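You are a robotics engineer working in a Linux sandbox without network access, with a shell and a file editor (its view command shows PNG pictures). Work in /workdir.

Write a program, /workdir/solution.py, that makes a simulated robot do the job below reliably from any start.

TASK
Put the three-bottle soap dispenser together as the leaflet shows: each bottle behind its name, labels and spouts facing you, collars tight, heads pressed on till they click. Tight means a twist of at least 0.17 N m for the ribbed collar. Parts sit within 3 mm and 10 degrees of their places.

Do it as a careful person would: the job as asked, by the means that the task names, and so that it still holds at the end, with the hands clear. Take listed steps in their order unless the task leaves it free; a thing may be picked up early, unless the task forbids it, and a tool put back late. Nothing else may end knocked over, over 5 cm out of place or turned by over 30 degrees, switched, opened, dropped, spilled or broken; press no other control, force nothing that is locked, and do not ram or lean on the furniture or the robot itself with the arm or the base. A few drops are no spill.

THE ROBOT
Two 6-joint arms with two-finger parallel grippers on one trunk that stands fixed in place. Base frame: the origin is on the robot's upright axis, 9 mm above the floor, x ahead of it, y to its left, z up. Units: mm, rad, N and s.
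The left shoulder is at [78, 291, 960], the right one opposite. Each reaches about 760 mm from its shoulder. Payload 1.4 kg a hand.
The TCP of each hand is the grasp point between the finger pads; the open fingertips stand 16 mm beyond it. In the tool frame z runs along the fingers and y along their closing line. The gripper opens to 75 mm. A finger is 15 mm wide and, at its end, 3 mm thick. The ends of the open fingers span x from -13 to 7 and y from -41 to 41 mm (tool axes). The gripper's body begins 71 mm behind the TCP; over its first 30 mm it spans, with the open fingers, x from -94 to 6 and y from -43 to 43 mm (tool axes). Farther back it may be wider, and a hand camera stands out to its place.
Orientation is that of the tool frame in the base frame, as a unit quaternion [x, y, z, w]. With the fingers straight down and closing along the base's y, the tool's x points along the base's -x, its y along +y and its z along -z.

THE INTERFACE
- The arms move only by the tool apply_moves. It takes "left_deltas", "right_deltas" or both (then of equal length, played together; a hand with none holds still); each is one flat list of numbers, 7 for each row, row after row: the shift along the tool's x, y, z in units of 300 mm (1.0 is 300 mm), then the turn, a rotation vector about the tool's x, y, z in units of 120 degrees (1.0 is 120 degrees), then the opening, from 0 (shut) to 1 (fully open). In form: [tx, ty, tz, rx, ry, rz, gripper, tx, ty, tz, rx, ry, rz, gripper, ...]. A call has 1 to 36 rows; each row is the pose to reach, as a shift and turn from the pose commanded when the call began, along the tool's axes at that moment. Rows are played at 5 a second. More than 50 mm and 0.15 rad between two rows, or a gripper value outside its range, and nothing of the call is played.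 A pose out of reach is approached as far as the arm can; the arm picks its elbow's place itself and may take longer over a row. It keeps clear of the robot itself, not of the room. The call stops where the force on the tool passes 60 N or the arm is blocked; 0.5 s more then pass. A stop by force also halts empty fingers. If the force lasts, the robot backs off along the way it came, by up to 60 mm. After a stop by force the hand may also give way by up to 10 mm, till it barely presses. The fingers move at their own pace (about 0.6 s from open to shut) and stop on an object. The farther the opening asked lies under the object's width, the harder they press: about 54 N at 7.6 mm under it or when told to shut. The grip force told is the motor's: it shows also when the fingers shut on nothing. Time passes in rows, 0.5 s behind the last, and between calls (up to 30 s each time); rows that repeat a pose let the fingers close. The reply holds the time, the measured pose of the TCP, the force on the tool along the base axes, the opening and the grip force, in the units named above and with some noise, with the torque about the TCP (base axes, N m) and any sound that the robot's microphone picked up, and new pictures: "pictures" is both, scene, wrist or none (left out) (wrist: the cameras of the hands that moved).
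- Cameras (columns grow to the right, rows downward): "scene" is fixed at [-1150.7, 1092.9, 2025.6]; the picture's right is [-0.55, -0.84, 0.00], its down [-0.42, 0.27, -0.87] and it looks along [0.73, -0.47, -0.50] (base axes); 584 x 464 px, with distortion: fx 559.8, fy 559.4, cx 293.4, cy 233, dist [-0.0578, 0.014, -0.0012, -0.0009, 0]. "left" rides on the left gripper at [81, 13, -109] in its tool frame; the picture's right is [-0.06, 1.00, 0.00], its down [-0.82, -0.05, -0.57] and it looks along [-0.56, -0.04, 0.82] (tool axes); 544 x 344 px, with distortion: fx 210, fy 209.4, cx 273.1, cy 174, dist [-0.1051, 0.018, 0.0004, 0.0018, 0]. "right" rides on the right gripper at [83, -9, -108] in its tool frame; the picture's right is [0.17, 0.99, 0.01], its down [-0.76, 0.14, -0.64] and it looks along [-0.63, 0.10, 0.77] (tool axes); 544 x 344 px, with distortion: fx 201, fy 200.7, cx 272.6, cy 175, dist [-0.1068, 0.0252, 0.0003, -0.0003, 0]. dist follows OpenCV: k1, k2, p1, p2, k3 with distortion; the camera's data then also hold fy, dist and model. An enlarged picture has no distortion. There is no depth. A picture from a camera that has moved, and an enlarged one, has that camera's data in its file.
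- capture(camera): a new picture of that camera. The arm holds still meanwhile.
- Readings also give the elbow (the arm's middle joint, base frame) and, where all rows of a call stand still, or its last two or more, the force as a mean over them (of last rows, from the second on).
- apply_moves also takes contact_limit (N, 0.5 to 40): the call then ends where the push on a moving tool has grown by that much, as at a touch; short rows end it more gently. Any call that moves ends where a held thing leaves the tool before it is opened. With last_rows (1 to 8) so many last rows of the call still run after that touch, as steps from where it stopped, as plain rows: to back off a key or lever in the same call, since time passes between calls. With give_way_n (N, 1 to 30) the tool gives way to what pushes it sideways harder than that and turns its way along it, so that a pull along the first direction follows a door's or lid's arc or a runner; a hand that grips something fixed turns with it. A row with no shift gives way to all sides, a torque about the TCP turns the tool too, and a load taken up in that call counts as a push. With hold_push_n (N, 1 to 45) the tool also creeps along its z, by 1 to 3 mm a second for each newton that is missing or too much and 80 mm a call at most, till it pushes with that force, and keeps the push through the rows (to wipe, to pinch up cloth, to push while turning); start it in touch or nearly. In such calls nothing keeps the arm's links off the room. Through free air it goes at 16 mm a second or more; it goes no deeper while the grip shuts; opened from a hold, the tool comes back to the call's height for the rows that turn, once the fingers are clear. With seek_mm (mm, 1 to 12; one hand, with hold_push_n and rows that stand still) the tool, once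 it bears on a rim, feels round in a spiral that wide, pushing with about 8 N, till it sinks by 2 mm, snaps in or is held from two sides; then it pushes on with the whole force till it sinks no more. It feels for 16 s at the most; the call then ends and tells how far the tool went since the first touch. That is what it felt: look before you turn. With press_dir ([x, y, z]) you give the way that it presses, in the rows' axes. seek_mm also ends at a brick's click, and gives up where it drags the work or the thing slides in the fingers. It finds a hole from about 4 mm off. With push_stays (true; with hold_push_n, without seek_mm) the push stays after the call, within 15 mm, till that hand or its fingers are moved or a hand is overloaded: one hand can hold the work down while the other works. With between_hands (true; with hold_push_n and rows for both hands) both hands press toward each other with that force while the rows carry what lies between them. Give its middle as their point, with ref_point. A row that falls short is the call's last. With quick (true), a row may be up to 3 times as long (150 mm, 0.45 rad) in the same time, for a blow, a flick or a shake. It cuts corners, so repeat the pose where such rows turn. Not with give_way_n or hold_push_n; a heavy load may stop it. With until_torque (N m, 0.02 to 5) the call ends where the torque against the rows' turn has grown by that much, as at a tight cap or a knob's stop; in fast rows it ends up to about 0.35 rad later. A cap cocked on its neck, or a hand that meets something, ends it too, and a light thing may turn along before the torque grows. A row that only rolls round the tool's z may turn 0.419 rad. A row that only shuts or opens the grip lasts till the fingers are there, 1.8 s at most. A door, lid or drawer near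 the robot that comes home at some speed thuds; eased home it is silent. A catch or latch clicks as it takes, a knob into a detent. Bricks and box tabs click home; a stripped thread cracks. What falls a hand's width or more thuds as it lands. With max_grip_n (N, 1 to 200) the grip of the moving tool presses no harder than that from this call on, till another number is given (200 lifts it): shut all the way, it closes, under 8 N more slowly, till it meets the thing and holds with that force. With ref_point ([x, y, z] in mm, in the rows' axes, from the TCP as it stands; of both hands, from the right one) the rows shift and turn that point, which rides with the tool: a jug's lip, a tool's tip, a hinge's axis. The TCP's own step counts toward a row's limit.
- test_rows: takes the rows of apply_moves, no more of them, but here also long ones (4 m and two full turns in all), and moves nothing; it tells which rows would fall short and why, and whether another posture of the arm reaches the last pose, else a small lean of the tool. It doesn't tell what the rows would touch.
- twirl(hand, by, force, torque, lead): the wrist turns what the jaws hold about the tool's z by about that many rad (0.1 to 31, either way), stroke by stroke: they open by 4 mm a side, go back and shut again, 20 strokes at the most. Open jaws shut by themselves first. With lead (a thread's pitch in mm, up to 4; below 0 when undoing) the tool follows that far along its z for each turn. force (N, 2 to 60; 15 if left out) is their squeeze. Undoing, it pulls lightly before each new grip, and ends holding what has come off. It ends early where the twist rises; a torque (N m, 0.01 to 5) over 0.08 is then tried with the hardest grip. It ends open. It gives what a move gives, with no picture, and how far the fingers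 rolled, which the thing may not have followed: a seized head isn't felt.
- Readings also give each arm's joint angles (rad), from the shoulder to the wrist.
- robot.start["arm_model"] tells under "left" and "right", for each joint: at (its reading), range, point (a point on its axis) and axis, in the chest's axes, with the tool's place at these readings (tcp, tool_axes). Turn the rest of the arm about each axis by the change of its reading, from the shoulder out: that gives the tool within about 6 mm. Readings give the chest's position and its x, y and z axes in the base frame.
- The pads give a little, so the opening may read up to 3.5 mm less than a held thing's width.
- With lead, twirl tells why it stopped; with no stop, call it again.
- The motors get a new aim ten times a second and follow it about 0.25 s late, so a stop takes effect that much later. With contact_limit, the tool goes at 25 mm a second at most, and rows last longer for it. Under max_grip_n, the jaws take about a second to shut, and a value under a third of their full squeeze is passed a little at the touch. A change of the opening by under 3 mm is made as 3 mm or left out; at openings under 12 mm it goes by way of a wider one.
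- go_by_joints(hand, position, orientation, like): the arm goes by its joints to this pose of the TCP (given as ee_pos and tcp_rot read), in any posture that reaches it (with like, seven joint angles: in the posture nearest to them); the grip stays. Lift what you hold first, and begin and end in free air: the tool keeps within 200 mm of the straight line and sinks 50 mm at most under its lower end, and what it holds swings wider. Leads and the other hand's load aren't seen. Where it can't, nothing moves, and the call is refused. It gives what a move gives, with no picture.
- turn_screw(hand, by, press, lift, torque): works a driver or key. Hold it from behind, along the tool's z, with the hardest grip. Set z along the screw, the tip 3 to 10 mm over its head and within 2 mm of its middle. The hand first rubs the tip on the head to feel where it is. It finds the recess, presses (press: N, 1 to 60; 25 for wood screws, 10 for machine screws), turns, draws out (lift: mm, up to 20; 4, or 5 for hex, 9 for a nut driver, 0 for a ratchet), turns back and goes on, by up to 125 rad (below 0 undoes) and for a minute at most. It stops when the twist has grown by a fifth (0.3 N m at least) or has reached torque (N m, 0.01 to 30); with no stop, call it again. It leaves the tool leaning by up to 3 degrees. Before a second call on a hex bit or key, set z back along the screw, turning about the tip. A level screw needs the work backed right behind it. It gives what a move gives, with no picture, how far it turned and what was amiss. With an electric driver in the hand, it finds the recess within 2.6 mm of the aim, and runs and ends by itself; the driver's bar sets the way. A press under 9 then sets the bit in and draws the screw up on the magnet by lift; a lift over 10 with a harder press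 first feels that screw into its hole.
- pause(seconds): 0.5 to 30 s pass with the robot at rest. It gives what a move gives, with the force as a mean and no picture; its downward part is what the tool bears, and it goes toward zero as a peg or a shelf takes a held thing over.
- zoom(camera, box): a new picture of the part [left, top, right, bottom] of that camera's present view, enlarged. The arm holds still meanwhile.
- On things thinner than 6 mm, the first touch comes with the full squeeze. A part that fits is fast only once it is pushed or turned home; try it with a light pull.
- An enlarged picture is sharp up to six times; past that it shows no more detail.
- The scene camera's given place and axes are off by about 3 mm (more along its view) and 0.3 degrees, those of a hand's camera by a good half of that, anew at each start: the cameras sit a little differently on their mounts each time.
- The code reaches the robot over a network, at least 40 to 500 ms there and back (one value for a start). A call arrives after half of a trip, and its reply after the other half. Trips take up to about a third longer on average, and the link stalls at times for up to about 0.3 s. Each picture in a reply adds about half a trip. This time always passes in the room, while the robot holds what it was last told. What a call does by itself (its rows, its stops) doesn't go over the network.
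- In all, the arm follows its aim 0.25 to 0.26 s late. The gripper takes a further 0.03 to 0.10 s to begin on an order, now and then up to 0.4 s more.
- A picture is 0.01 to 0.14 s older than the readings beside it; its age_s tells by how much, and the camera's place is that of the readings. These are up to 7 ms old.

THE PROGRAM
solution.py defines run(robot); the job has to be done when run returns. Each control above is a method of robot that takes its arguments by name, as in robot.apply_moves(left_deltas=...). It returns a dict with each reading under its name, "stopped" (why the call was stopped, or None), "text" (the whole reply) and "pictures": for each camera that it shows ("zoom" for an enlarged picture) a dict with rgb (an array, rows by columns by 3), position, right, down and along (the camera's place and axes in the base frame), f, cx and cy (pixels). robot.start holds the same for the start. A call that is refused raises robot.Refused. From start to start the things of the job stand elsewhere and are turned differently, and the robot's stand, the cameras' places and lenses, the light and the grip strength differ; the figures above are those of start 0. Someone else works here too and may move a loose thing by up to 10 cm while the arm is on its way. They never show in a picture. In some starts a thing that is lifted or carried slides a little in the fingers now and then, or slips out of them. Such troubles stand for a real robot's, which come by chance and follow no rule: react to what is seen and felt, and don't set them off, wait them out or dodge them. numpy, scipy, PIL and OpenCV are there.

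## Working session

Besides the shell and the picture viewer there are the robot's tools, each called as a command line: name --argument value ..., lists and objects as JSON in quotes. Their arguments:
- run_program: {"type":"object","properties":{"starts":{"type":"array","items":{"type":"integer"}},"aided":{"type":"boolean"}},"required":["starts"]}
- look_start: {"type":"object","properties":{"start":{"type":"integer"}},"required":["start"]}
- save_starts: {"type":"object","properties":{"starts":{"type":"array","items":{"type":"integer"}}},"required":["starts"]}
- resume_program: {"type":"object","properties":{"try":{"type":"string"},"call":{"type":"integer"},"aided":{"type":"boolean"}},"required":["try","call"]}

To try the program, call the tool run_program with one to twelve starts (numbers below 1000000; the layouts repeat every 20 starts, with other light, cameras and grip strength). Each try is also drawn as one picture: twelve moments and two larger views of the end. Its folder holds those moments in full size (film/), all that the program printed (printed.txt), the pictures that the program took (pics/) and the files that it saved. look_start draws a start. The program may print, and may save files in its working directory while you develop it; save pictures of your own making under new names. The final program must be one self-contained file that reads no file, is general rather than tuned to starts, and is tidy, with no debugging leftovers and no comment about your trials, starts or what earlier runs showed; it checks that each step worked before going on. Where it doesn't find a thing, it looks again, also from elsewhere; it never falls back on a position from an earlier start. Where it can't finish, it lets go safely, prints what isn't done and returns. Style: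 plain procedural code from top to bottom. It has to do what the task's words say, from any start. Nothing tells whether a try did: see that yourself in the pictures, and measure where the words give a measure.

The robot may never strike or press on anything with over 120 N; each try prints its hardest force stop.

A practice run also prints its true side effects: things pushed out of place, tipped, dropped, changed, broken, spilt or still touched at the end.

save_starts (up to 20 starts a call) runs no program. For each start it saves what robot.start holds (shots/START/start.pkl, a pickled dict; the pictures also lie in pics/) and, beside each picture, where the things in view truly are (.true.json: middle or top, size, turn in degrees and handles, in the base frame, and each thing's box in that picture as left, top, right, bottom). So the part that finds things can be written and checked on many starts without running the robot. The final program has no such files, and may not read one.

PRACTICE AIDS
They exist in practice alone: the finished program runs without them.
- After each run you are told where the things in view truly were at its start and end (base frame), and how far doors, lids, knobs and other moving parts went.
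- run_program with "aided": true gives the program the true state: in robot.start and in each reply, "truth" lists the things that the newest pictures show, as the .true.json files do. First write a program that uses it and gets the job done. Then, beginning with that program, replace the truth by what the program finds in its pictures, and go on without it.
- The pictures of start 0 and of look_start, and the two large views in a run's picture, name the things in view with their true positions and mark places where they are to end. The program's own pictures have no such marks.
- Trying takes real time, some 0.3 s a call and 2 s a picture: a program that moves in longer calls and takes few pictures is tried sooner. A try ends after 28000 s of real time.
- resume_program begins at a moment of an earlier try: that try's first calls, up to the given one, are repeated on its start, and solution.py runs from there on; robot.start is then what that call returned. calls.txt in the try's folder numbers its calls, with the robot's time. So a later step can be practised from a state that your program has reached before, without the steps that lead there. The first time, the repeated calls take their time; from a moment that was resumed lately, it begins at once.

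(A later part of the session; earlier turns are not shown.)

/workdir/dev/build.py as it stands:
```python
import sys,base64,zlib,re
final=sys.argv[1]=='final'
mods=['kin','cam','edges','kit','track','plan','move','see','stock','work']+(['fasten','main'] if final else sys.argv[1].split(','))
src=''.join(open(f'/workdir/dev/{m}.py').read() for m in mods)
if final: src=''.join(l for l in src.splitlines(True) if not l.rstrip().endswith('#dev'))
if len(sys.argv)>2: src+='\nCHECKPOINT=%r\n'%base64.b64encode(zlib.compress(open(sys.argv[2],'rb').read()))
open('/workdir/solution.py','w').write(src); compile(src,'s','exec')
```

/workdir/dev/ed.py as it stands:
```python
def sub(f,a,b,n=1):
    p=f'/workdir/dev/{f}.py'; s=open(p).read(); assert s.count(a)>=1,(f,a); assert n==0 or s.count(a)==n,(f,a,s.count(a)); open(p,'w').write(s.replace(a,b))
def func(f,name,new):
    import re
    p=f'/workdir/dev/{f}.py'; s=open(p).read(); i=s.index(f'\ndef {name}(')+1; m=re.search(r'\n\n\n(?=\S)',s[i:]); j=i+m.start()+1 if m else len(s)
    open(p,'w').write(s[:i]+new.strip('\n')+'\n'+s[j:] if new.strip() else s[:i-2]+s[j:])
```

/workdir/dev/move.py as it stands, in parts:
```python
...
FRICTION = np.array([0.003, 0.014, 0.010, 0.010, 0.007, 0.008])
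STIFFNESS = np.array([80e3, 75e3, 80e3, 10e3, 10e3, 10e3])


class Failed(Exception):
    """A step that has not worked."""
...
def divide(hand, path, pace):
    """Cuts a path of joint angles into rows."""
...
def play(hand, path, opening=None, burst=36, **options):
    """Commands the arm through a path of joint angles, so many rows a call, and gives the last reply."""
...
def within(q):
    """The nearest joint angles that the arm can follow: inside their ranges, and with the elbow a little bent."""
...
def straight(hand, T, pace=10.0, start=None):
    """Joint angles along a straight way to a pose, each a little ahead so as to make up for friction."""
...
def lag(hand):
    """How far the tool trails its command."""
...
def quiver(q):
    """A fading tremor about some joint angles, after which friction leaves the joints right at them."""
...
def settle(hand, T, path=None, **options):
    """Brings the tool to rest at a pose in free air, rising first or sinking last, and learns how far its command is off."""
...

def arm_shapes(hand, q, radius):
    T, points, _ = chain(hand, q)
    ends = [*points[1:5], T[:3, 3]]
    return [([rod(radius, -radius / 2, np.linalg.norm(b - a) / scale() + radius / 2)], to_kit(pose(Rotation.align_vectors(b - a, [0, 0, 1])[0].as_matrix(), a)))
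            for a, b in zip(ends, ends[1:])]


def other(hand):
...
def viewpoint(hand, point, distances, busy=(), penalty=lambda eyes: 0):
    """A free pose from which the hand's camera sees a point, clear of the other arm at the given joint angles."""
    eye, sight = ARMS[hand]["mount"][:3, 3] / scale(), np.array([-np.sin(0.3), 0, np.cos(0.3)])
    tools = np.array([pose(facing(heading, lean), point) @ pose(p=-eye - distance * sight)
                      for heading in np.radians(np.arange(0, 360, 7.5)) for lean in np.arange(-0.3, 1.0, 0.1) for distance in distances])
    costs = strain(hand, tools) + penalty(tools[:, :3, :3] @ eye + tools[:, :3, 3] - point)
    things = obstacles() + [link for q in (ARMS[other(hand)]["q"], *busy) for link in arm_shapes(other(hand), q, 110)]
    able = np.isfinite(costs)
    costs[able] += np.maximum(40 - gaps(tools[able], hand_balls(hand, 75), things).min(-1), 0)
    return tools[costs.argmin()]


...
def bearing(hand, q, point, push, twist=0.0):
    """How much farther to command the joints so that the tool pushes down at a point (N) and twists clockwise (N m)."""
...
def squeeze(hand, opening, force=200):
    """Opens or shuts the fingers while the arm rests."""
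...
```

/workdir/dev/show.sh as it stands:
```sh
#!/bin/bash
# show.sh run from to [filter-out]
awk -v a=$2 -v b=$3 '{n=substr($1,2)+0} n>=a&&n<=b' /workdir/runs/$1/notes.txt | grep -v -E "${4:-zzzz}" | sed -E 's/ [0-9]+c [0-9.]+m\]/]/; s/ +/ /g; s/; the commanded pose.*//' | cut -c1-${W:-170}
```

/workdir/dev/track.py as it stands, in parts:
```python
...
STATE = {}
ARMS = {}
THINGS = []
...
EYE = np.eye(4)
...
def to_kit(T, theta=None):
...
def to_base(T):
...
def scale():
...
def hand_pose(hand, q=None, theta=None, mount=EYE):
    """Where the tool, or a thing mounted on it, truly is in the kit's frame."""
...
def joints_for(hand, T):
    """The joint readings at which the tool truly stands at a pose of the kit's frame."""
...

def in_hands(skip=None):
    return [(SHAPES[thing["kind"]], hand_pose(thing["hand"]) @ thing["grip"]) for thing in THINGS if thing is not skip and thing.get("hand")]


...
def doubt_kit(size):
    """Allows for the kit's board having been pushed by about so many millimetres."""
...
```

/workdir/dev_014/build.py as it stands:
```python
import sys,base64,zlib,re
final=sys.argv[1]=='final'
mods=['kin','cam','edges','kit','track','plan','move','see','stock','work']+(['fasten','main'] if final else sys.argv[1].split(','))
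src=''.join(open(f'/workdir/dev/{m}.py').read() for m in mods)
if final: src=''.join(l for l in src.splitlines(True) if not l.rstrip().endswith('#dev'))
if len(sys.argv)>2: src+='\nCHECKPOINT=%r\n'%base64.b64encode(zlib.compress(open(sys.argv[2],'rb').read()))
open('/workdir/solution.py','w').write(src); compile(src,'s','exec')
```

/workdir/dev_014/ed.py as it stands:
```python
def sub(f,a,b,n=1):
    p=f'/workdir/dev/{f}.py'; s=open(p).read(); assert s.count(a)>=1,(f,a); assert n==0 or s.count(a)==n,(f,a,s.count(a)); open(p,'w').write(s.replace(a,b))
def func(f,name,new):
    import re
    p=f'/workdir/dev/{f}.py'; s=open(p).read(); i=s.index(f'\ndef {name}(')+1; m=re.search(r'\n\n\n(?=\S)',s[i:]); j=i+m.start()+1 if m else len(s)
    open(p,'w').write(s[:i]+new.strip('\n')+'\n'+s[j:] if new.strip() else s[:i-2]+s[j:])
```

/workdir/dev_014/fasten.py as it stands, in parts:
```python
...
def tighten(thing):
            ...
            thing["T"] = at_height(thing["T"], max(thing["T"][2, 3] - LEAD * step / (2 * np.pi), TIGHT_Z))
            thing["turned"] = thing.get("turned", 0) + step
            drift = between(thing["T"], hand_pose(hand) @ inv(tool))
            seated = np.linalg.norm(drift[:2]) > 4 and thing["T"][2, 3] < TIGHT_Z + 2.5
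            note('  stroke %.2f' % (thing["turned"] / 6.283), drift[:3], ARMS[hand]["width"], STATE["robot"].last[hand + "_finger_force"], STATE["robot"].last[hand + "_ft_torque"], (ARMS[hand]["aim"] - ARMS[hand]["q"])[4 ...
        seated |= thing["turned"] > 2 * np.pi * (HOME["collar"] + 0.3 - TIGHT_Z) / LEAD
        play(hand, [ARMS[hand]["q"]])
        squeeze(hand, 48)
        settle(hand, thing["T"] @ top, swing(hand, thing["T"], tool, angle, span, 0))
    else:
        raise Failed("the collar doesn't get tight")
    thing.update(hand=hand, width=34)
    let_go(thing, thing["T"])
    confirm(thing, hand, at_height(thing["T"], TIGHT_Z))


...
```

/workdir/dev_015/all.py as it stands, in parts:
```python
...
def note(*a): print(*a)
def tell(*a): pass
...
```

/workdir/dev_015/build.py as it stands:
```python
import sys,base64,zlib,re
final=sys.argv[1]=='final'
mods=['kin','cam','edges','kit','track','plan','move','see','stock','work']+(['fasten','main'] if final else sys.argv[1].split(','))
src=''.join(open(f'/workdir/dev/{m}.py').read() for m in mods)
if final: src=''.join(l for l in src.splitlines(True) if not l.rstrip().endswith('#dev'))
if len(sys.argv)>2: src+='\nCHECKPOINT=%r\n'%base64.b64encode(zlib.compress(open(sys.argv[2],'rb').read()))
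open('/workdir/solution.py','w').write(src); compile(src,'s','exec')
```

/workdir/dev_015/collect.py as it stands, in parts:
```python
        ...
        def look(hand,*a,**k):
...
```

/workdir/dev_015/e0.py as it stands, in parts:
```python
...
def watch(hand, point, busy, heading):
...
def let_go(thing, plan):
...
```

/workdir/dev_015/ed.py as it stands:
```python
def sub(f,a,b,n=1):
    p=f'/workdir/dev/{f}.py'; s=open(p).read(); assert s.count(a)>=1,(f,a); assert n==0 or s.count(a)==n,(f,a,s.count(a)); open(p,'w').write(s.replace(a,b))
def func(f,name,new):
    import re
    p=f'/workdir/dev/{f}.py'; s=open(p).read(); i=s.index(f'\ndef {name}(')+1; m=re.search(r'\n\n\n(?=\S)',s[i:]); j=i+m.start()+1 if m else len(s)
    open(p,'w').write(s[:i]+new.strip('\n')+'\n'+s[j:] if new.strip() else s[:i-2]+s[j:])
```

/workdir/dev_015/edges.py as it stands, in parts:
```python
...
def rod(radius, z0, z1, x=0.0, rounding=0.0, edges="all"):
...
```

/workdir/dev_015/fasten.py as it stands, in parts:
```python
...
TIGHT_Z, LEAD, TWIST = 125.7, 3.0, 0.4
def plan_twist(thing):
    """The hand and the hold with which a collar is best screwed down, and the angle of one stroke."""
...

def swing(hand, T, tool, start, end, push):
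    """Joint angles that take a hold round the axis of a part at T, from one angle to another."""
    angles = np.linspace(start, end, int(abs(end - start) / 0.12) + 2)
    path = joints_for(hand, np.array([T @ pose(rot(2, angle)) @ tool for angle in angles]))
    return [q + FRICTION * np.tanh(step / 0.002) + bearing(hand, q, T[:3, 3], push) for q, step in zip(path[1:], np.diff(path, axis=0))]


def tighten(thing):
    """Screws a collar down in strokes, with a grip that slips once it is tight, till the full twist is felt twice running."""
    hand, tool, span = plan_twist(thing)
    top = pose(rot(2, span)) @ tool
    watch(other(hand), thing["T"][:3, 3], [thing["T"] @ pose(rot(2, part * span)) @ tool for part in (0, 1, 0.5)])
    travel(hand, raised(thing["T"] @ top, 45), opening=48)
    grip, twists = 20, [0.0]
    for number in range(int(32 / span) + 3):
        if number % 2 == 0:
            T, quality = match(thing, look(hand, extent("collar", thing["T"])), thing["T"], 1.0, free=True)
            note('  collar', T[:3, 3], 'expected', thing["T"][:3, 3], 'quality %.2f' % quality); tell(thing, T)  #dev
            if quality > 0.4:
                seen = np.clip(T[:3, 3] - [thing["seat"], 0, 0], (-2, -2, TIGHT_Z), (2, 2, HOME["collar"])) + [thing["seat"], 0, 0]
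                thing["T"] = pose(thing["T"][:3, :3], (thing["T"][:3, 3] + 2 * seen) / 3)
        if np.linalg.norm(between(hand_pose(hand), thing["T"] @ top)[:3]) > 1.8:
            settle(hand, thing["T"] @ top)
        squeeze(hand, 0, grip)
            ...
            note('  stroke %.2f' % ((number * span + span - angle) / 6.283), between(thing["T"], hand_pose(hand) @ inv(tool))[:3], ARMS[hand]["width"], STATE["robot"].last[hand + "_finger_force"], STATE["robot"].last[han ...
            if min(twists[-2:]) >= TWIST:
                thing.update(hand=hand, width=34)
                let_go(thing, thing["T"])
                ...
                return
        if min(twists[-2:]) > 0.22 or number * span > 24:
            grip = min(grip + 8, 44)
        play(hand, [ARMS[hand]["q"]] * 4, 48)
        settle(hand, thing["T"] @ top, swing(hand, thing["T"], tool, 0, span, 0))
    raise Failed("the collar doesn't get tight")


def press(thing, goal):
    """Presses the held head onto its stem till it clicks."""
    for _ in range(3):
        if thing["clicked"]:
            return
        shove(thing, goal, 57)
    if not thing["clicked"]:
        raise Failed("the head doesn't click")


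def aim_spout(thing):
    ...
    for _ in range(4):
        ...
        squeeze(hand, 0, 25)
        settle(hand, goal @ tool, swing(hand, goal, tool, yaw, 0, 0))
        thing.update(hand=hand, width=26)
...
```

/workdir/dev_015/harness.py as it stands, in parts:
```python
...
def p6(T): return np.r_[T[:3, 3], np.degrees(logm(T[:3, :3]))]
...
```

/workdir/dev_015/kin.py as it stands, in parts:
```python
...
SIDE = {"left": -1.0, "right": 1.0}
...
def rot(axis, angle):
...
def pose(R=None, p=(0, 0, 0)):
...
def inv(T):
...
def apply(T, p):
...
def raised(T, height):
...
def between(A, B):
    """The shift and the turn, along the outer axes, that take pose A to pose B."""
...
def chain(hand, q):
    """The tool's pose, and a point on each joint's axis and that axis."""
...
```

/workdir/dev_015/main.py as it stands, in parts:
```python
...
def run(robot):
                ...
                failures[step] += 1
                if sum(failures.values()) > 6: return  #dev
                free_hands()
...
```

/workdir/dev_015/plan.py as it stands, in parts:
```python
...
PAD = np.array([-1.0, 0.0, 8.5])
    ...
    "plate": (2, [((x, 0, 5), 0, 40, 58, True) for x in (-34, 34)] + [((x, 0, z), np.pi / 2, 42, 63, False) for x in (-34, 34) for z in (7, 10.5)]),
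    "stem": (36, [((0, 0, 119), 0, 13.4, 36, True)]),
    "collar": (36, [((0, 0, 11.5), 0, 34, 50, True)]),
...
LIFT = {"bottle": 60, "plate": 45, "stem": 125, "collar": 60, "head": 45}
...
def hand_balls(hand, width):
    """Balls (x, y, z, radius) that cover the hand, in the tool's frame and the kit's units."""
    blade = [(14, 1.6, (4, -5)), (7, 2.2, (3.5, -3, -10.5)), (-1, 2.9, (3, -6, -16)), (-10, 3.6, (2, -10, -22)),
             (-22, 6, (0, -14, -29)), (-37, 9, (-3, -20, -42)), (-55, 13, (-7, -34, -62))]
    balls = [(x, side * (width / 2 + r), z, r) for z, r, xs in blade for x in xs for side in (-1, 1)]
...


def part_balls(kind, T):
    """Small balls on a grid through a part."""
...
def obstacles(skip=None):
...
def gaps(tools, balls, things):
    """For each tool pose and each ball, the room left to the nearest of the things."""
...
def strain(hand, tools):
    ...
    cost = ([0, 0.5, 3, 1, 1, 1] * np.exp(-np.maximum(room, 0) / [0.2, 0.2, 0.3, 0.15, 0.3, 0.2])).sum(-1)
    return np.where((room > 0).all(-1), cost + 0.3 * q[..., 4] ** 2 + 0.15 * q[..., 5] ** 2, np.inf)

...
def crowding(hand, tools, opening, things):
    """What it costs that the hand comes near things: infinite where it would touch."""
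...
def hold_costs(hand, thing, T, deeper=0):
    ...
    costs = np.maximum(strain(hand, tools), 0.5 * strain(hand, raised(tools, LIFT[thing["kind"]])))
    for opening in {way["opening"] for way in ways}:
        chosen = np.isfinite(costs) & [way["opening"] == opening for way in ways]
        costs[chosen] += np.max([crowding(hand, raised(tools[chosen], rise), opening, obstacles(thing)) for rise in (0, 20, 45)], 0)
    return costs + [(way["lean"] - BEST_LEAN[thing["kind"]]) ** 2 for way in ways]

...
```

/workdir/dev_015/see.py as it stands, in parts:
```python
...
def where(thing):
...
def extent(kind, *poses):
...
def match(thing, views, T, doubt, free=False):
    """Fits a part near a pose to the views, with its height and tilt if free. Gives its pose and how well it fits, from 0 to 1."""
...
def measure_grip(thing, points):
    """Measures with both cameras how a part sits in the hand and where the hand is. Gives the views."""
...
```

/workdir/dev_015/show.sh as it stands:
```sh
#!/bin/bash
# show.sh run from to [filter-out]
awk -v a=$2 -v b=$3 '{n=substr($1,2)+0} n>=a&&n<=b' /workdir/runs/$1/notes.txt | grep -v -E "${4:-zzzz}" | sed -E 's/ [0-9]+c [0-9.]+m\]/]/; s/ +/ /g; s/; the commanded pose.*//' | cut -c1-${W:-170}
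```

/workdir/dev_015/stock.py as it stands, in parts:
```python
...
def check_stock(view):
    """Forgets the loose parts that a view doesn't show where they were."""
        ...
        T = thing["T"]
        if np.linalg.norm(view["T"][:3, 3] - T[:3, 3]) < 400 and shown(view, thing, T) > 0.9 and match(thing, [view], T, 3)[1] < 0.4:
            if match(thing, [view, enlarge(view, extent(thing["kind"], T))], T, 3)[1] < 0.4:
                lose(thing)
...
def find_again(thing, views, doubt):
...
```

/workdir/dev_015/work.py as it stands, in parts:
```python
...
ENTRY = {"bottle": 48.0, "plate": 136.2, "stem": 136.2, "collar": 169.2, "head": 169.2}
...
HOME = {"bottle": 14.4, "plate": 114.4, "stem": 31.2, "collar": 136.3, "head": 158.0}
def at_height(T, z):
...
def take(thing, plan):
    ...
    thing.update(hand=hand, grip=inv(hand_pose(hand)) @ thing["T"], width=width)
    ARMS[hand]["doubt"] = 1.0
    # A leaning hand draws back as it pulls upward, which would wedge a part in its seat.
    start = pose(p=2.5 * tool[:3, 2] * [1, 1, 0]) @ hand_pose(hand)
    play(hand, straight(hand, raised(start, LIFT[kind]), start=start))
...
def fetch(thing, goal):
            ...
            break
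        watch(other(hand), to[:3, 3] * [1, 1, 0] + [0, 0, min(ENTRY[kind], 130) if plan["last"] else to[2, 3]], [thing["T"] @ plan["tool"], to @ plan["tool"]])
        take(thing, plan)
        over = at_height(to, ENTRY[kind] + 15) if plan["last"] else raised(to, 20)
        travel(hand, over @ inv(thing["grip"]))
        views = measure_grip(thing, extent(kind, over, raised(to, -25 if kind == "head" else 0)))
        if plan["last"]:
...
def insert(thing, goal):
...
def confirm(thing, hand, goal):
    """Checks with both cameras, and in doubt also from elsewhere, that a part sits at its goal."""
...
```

```bash
cd /workdir && grep -H "TIGHT WAY" runs/015_*/notes.txt | sed -E 's/runs.015_start//; s/.notes.txt//; s/ [0-9]+c [0-9.]+m//; s/ +/ /g; s/([0-9]\.[0-9])[0-9]+/\1/g' | head -40; W=170 dev/show.sh 015_start215 380 395; python3 dev/calls.py 015_start215 388 394
```

```text
202:[57 137s] TIGHT WAY right 13.7 [ 108.2 -288.0 360. ] [ 7.0 -115.5 360. ]
203:[506 1089s] TIGHT WAY left 17.3 [-68.6 -5.5 197.0] [-66.0 -3.2 196.1]
206:[545 1154s] TIGHT WAY left 19.3 [-69.8 -3.3 360. ] [ -60.6 -299.7 360. ]
206:[566 1203s] TIGHT WAY left 20.8 [ -63.0 -299.8 267.5] [ 117.6 -119.0 240. ]
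207:[89 188s] TIGHT WAY left 20.9 [-293.1 -89.0 360. ] [ 0.4 -0.3 360. ]
207:[311 651s] TIGHT WAY left 16.1 [ -82.8 -153.5 360. ] [ 68.6 -1.9 360. ]
210:[634 1426s] TIGHT WAY right -8.6 [ 75.0 -6.9 360. ] [ 251.6 -331.0 360. ]
210:[672 1515s] TIGHT WAY right -5.2 [ 253.2 -331.9 344.7] [ 239.4 -120.4 300. ]
215:[391 762s] TIGHT WAY left 13.9 [ -2.3 -7.6 360. ] [ 2.1 -2.4 360. ]
215:[464 953s] TIGHT WAY left 19.8 [ 17.8 4.0 360. ] [ 3.9 -4.0 360. ]
215:[477 983s] TIGHT WAY left 20.3 [-27.9 -7.5 360. ] [ 3.9 -4.2 360. ]
215:[490 1013s] TIGHT WAY left 19.8 [ 16.6 3.3 360. ] [ 4.1 -4.2 360. ]
215:[602 1275s] TIGHT WAY left -13.9 [-74.5 -0.7 240. ] [ 417.9 -126.2 240. ]
215:[708 1484s] TIGHT WAY left -19.2 [ 0.6 -9.0 240. ] [ 419.7 -127.9 240. ]
215:[711 1486s] TIGHT WAY left 11.0 [130.6 -2.7 360. ] [-349.4 -370.8 360. ]
215:[716 1512s] TIGHT WAY left -19.2 [-344.4 -353.0 268.3] [ 418. -127.0 240. ]
[380 744s] hover [-0.38 0.3 -1.73 -0.1 -0.06 0.13]
[381 746s] hover [-0.12 -1.4 0.25 0.18 -0.09 0.05]
[382 750s] down 144.5 [-1.12 -2.72 -8.85 -0.66 0.19 0.04] [ 2.3 -1.3 3.4]
[383 752s] down 136.3 [ 0.46 -1.36 -1.34 -0.18 -0.18 -0.15] [ 2.3 -0.7 3.9]
[390 756s] CONFIRM collar [ 0.33 0.02 -0.43 -1.09 -0.52 -0. ] quality 0.73
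[390 756s] true ribbed collar [ -1.3 0.78 135.51 153. ] tilt 0 ERR [ 0.94 -0.71 0.36] 
[390 756s] TWIST PLAN 5.974867846756425 left lean 0.5999999999999998 130.0
[391 762s] TIGHT WAY left 13.95697420942044 [ -2.38 -7.68 360. ] [ 2.15 -2.42 360. ]
[394 767s] collar [ -0.52 -0.14 135.26] expected [ -0.61 -0.1 136.3 ] quality 0.40
[394 767s] true ribbed collar [ -1.3 0.78 135.52 153. ] tilt 0 ERR [ 0.77 -0.91 -0.26] 
391 r 19 t762 cmd [ 340.  -67. 1004.] miss [-1.  2. -0. -0. -0.  0.] q [ 0.71 -0.25  2.16  0.34  0.04  0.04] w75.0 F [1. 2. 0.] Tz -0.03 
392 l 32 t767 cmd [520.  68. 934.] miss [17. -9. 70. -3. -5.  0.] q [-0.57  0.99  0.29  1.48 -0.56 -1.2 ] w43.1 F [-1.  2.  0.] Tz -0.04 
```

```bash
cd /workdir && cat > tmp/e.py <<'EOF'
import sys; sys.path.insert(0,'dev')
from ed import *
func('move','arm_shapes','''
def arm_joints(hand, q):
    T, points, _ = chain(hand, q)
    return np.array([to_kit(pose(p=point))[:3, 3] for point in (*points[1:5], T[:3, 3])])


def arm_shapes(hand, q, radius):
    ends = arm_joints(hand, q)
    return [([rod(radius, -radius / 2, np.linalg.norm(b - a) + radius / 2)], pose(Rotation.align_vectors(b - a, [0, 0, 1])[0].as_matrix(), a))
            for a, b in zip(ends, ends[1:])]


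def arm_balls(hand, q):
    """Balls that cover an arm from its elbow to its wrist."""
    ends = arm_joints(hand, q)[1:4]
    return np.c_[np.linspace(ends[:-1], ends[1:], 5).reshape(-1, 3), np.full(10, 35.0)]
''')
func('move','travel','''
def travel(hand, T, parking=False, **options):
    """Takes the tool to a pose: straight up as far as needed, across, and straight down. The other arm makes way if it must."""
    arm = ARMS[hand]
    balls = np.vstack([hand_balls(hand, arm["width"])] + [part_balls(thing["kind"], thing["grip"]) for thing in held_by(hand)])
    beside = arm_shapes(other(hand), ARMS[other(hand)]["q"], 70)
    ways = []
    for height in range(0, 381, 30):
        ends = [raised(end, max(height - end[2, 3], 0)) for end in (hand_pose(hand), T)]
        across = list(within(joints_for(hand, np.array(ends))))
        rows = across[:1] + divide(hand, across, 15)
        tools = np.array([hand_pose(hand, q) for q in rows])
        apart = min(gaps(tools, balls, beside).min(), gaps(EYE, np.vstack([arm_balls(hand, q) for q in rows[::-3]]), beside).min())
        room = min(gaps(tools, balls, obstacles()).min(), apart + 10, 22)
        ways.append((room - 0.03 * height, apart, ends, across))
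        if room == 22:
            break
    _, apart, ends, across = max(ways, key=lambda way: way[0])
    if room < 22: note('  TIGHT WAY', hand, _, apart, ends[0][:3, 3], ends[1][:3, 3])  #dev
    if apart < 0 and not (parking or parked(other(hand)) or held_by(other(hand))):
        park(other(hand))
        return travel(hand, T, True, **options)
    arm["doubt"] = max(arm["doubt"], 0.7)
    return settle(hand, T, straight(hand, ends[0], 30) + across + straight(hand, T, 25, ends[1]), **options)
''')
sub('move','''    return tools[costs.argmin()]
''','''    best = costs.argsort()[:300]
    costs[best] += [max(-gaps(EYE, arm_balls(hand, q), links).min(), 0) for q in joints_for(hand, tools[best])]
    return tools[best[costs[best].argmin()]]
''')
sub('move','''    things = obstacles() + [link for q in (ARMS[other(hand)]["q"], *busy) for link in arm_shapes(other(hand), q, 110)]
''','''    links = [link for q in (ARMS[other(hand)]["q"], *busy) for link in arm_shapes(other(hand), q, 110)]
''')
sub('move','hand_balls(hand, 75), things)','hand_balls(hand, 75), obstacles() + links)')
func('move','park','''
def parked(hand):
    return np.abs(ARMS[hand]["q"] - PARKED[hand]).max() < 0.1


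def park(hand):
    if not parked(hand):
        travel(hand, hand_pose(hand, PARKED[hand]), parking=True)
''')
sub('move','''10e3, 10e3, 10e3])
''','''10e3, 10e3, 10e3])
PARKED = {hand: np.array([-0.7 * side, 0, 1.7, 1.3, 0, 0]) for hand, side in SIDE.items()}
''')
sub('track','''def in_hands(skip''','''def held_by(hand):
    return [thing for thing in THINGS if thing.get("hand") == hand]


def in_hands(skip''')
sub('plan','''    return np.where((room > 0).all(-1), cost + 0.3''','''    cost += (np.maximum(SIDE[hand] * to_base(tools)[..., 1, 3] - 100, 0) / 90) ** 2
    return np.where((room > 0).all(-1), cost + 0.3''')
sub('plan','(-55, 13, (-7, -34, -62))]','(-55, 13, (-7, -34, -62)), (-66, 8, (-81,))]')
sub('plan','((0, 0, 119), 0, 13.4','((0, 0, 121), 0, 13.4')
sub('plan','''    for opening in {way["opening"] for way in ways}:
        chosen = np.isfinite(costs) & [way["opening"] == opening for way in ways]
        costs[chosen] += np.max([crowding(hand, raised(tools[chosen], rise), opening, obstacles(thing)) for rise in (0, 20, 45)], 0)
''','''    for width, opening in {(way["width"], way["opening"]) for way in ways}:
        chosen = np.isfinite(costs) & [way["opening"] == opening for way in ways]
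        stages = ((0, width), (0, opening), (20, opening), (45, opening))
        costs[chosen] += np.max([crowding(hand, raised(tools[chosen], rise), gap, obstacles(thing)) for rise, gap in stages], 0)
''')
func('work','take','''
def home_in(hand, T):
    for _ in range(3):
        if np.linalg.norm(between(hand_pose(hand), T)[:3]) > 1.5:
            settle(hand, T)


def lift(hand, heights):
    """Draws the held part straight up by stages, and works it loose where it sticks."""
    # A leaning hand draws back as it pulls upward, which would wedge a part in its seat.
    ahead = hand_pose(hand)[:3, 2] * [1, 1, 0]
    start, stuck = pose(p=2.5 * ahead) @ hand_pose(hand), 0
    for height in heights:
        while True:
            play(hand, straight(hand, raised(start, height), start=at_height(start, hand_pose(hand)[2, 3])))
            note('  lifted', height, lag(hand), between(start, hand_pose(hand))[:3], ARMS[hand]["force"])  #dev
            if lag(hand)[2] < 24:
                break
            doubt_kit(6)
            stuck += 1
            start = pose(p=rot(2, (-1) ** stuck) @ ahead * 2) @ start
            play(hand, quiver(joints_for(hand, at_height(start, hand_pose(hand)[2, 3] - 3))))
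            if stuck > 3:
                raise Failed("the part sticks")


def take(thing, plan):
    """Finds a part again from above it and from round it, grips it and lifts it."""
    hand, kind = plan["hand"], thing["kind"]
    planned = thing["T"]
    travel(hand, raised(planned @ plan["tool"], 45), opening=plan["opening"])
    for doubt in (6, 2):
        views = look(hand, extent(kind, thing["T"]))
        find_again(thing, views, doubt)
        check_stock(views[0])
        tool = thing["T"] @ plan["tool"]
        if np.linalg.norm(between(planned, thing["T"]) / ([12] * 3 + [0.25] * 3)) > 1:
            raise Failed(f"the {kind} lies differently")
        note('  miss', between(hand_pose(hand), tool) * [1, 1, 1, 57, 57, 57], ARMS[hand]["placed"])  #dev
        home_in(hand, tool)
    squeeze(hand, 0)
    width = ARMS[hand]["width"] / scale()
    note('  closed', round(width, 1), STATE["robot"].last[hand + "_finger_force"], p6(inv(hand_pose(hand)) @ tool))  #dev
    if not plan["width"] - 5 < width < plan["width"] + 3:
        raise Failed(f"the {kind} isn't gripped")
    centring = pose(p=apply(inv(hand_pose(hand)) @ tool, PAD) * [0, -1, 0])
    thing.update(hand=hand, grip=centring @ inv(hand_pose(hand)) @ thing["T"], width=width)
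    ARMS[hand]["doubt"] = 1.0
    doubt_kit(1)
    lift(hand, (14, 28, 42, 80, LIFT[kind]) if kind == "stem" else [LIFT[kind]])
''')
sub('work','''    for _ in range(3):
        settle(hand, over @ inv(thing["grip"]))
        note('  hover', between(over, where(thing)) * [1, 1, 1, 57, 57, 57])  #dev
        if np.linalg.norm(between(over, where(thing))[:3]) < 1.5:
            break
''','''    for _ in range(3):
        settle(hand, over @ inv(thing["grip"]))
        note('  hover', between(over, where(thing)) * [1, 1, 1, 57, 57, 57])  #dev
        if np.linalg.norm(between(over, where(thing))[:3]) < 1.5:
            break
''')
sub('work','''    ARMS[hand]["doubt"] = 1.0
    play(hand, straight(hand, raised(hand_pose(hand), 45)))''','''    ARMS[hand]["doubt"] = 1.0
    doubt_kit(1)
    play(hand, straight(hand, raised(hand_pose(hand), 45)))''')
sub('work','''        watch(other(hand), to[:3, 3] * [1, 1, 0] + [0, 0, min(ENTRY[kind], 130) if plan["last"] else to[2, 3]], [thing["T"] @ plan["tool"], to @ plan["tool"]])
''','''        spot = at_height(to, min(ENTRY[kind], 130))[:3, 3] if plan["last"] else to[:3, 3]
        watch(other(hand), spot, [thing["T"] @ plan["tool"], to @ plan["tool"]])
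''')
sub('work','''        views = measure_grip(thing, extent(kind, over, raised''','''        if parked(other(hand)):
            watch(other(hand), spot, [to @ plan["tool"]])
        views = measure_grip(thing, extent(kind, over, raised''')
sub('stock','match(thing, [view], T, 3)[1] < 0.4:','match(thing, [view], T, 3)[1] < 0.4:')
sub('stock','T))], T, 3)[1] < 0.4:','T))], T, 7)[1] < 0.4:')
sub('fasten','''            if min(twists[-2:]) >= TWIST:
''','''            if sum(twist >= TWIST for twist in twists[-5:]) >= 2:
''')
sub('fasten','''                return
        if min(twists[-2:]) > 0.22 or''','''                return
            if twists[-1] >= TWIST or np.linalg.norm(between(thing["T"], hand_pose(hand) @ inv(tool))[:2]) > 4.5:
                break
        if min(twists[-2:]) > 0.22 or''')
sub('fasten','swing(hand, thing["T"], tool, 0, span, 0))','swing(hand, thing["T"], tool, angle, span, 0))')
sub('fasten','till the full twist is felt twice running','till the full twist is felt twice')
sub('fasten','range(int(32 / span) + 3)','range(int(32 / span) + 6)')
EOF
python3 tmp/e.py; sed -n 28,66p dev/fasten.py
```

```text
def tighten(thing):
    """Screws a collar down in strokes, with a grip that slips once it is tight, till the full twist is felt twice."""
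    hand, tool, span = plan_twist(thing)
    top = pose(rot(2, span)) @ tool
    watch(other(hand), thing["T"][:3, 3], [thing["T"] @ pose(rot(2, part * span)) @ tool for part in (0, 1, 0.5)])
    travel(hand, raised(thing["T"] @ top, 45), opening=48)
    grip, twists = 20, [0.0]
    for number in range(int(32 / span) + 6):
        if number % 2 == 0:
            T, quality = match(thing, look(hand, extent("collar", thing["T"])), thing["T"], 1.0, free=True)
            note('  collar', T[:3, 3], 'expected', thing["T"][:3, 3], 'quality %.2f' % quality); tell(thing, T)  #dev
            if quality > 0.4:
                seen = np.clip(T[:3, 3] - [thing["seat"], 0, 0], (-2, -2, TIGHT_Z), (2, 2, HOME["collar"])) + [thing["seat"], 0, 0]
                thing["T"] = pose(thing["T"][:3, :3], (thing["T"][:3, 3] + 2 * seen) / 3)
        if np.linalg.norm(between(hand_pose(hand), thing["T"] @ top)[:3]) > 1.8:
            settle(hand, thing["T"] @ top)
        squeeze(hand, 0, grip)
        if not 28 < ARMS[hand]["width"] / scale() < 37:
            raise Failed("the collar isn't gripped")
        pieces = 1 if thing["T"][2, 3] > TIGHT_Z + 4.5 else int(np.ceil(span / 0.9))
        for angle in np.linspace(span, 0, pieces + 1)[1:]:
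            twists.append(play(hand, swing(hand, thing["T"], tool, angle + span / pieces, angle, 2.5))[hand + "_ft_torque"][2])
            thing["T"] = at_height(thing["T"], max(thing["T"][2, 3] - LEAD * span / pieces / (2 * np.pi), TIGHT_Z))
            note('  stroke %.2f' % ((number * span + span - angle) / 6.283), between(thing["T"], hand_pose(hand) @ inv(tool))[:3], ARMS[hand]["width"], STATE["robot"].last[hand + "_finger_force"], STATE["robot"].last[hand + "_ft_torque"], ARMS[hand]["force"])  #dev
            if sum(twist >= TWIST for twist in twists[-5:]) >= 2:
                thing.update(hand=hand, width=34)
                let_go(thing, thing["T"])
                confirm(thing, hand, at_height(thing["T"], TIGHT_Z))
                return
            if twists[-1] >= TWIST or np.linalg.norm(between(thing["T"], hand_pose(hand) @ inv(tool))[:2]) > 4.5:
                break
        if min(twists[-2:]) > 0.22 or number * span > 24:
            grip = min(grip + 8, 44)
        play(hand, [ARMS[hand]["q"]] * 4, 48)
        settle(hand, thing["T"] @ top, swing(hand, thing["T"], tool, angle, span, 0))
    raise Failed("the collar doesn't get tight")
```

```bash
cd /workdir && cat > tmp/e.py <<'EOF'
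import sys; sys.path.insert(0,'dev')
from ed import *
sub('fasten','def swing(hand, T, tool, start, end, push):','def swing(hand, T, tool, start, end, push=0.0, twist=0.0):')
sub('fasten','bearing(hand, q, T[:3, 3], push)','bearing(hand, q, T[:3, 3], push, twist)')
sub('fasten','swing(hand, goal, tool, yaw, 0, 0)','swing(hand, goal, tool, yaw, 0)')
func('fasten','tighten','''
def follow_collar(thing, hand):
    """Looks how far down its thread a collar has come."""
    T, quality = match(thing, look(hand, extent("collar", thing["T"])), thing["T"], 1.0, free=True)
    note('  collar', T[:3, 3], 'expected', thing["T"][:3, 3], 'quality %.2f' % quality); tell(thing, T)  #dev
    if quality > 0.4:
        seen = np.clip(T[:3, 3] - [thing["seat"], 0, 0], (-2, -2, TIGHT_Z), (2, 2, HOME["collar"])) + [thing["seat"], 0, 0]
        thing["T"] = pose(thing["T"][:3, :3], (thing["T"][:3, 3] + 2 * seen) / 3)


def turn_collar(thing, hand, tool, start, end, twist):
    """Makes one stroke, but not on against the seat. Gives the twists read on the way and the angle reached."""
    twists, pieces = [], 1 if thing["T"][2, 3] > TIGHT_Z + 4.5 else int(np.ceil((start - end) / 0.9))
    step = (start - end) / pieces
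    for angle in np.linspace(start, end, pieces + 1)[1:]:
        twists.append(play(hand, swing(hand, thing["T"], tool, angle + step, angle, 2.5, twist))[hand + "_ft_torque"][2])
        thing["T"] = at_height(thing["T"], max(thing["T"][2, 3] - LEAD * step / (2 * np.pi), TIGHT_Z))
        note('  stroke %.2f' % angle, between(thing["T"], hand_pose(hand) @ inv(tool))[:3], ARMS[hand]["width"], STATE["robot"].last[hand + "_finger_force"], STATE["robot"].last[hand + "_ft_torque"], ARMS[hand]["force"])  #dev
        if twists[-1] >= TWIST or np.linalg.norm(between(thing["T"], hand_pose(hand) @ inv(tool))[:2]) > 5.5:
            break
    return twists, angle


def tighten(thing):
    """Screws a collar down with a grip that slips once it is tight, in long strokes and then in short ones, till the full twist is felt twice."""
    hand, tool, span = plan_twist(thing)
    watch(other(hand), thing["T"][:3, 3], [thing["T"] @ pose(rot(2, part * span)) @ tool for part in (0, 1, 0.5)])
    travel(hand, raised(thing["T"] @ pose(rot(2, span)) @ tool, 45), opening=48)
    grip, twists, start, seated = 20, [], span, False
    for number in range(int(32 / span) + 8):
        if number % 2 == 0:
            follow_collar(thing, hand)
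        home_in(hand, thing["T"] @ pose(rot(2, start)) @ tool, 1)
        squeeze(hand, 0, grip)
        if not 28 < ARMS[hand]["width"] / scale() < 37:
            raise Failed("the collar isn't gripped")
        felt, angle = turn_collar(thing, hand, tool, start, span - start, TWIST * seated)
        twists += felt
        if sum(twist >= TWIST for twist in twists[-4:]) >= 2:
            thing.update(hand=hand, width=34)
            let_go(thing, thing["T"])
            confirm(thing, hand, at_height(thing["T"], TIGHT_Z))
            return
        if (seated and twists[-1] < TWIST) or number * span > 26:
            grip = min(grip + 8, 52)
        seated = max(twists[-2:]) > 0.3
        start = span / 2 + 0.3 if seated else span
        play(hand, [ARMS[hand]["q"]] * 4, 48)
        settle(hand, thing["T"] @ pose(rot(2, start)) @ tool, swing(hand, thing["T"], tool, angle, start))
    raise Failed("the collar doesn't get tight")
''')
sub('work','''def home_in(hand, T):
    for _ in range(3):''','''def home_in(hand, T, tries):
    for _ in range(tries):''')
sub('work','home_in(hand, tool)','home_in(hand, tool, tries)')
sub('work','for doubt in (6, 2):','for doubt, tries in ((6, 1), (2, 2)):')
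EOF
python3 tmp/e.py; python3 dev/build.py fasten,harness,main && python3 dev/lint.py; time python3 dev/dry.py 0 | tail -5
```

```text
undefined CHECKPOINT in restore
unused: ['restore', 'run', 'spout_test']
1801 lines, longest 226
collar [  0.     0.   125.5    0.     0.   161.79]
collar [-68.     0.   125.5    0.     0.   131.71]
head [ 68.     0.   158.     0.     0.    -1.47]
head [  0.     0.   158.     0.     0.    -1.71]
head [-68.     0.   158.     0.     0.     0.47]
real	3m16.966s
user	3m12.738s
sys	0m3.832s
```

```bash
cd /workdir && sed -i 's/sum(failures.values()) > 6/sum(failures.values()) > 8/' dev/main.py && python3 dev/build.py fasten,harness,main
```

```text
(no output)
```

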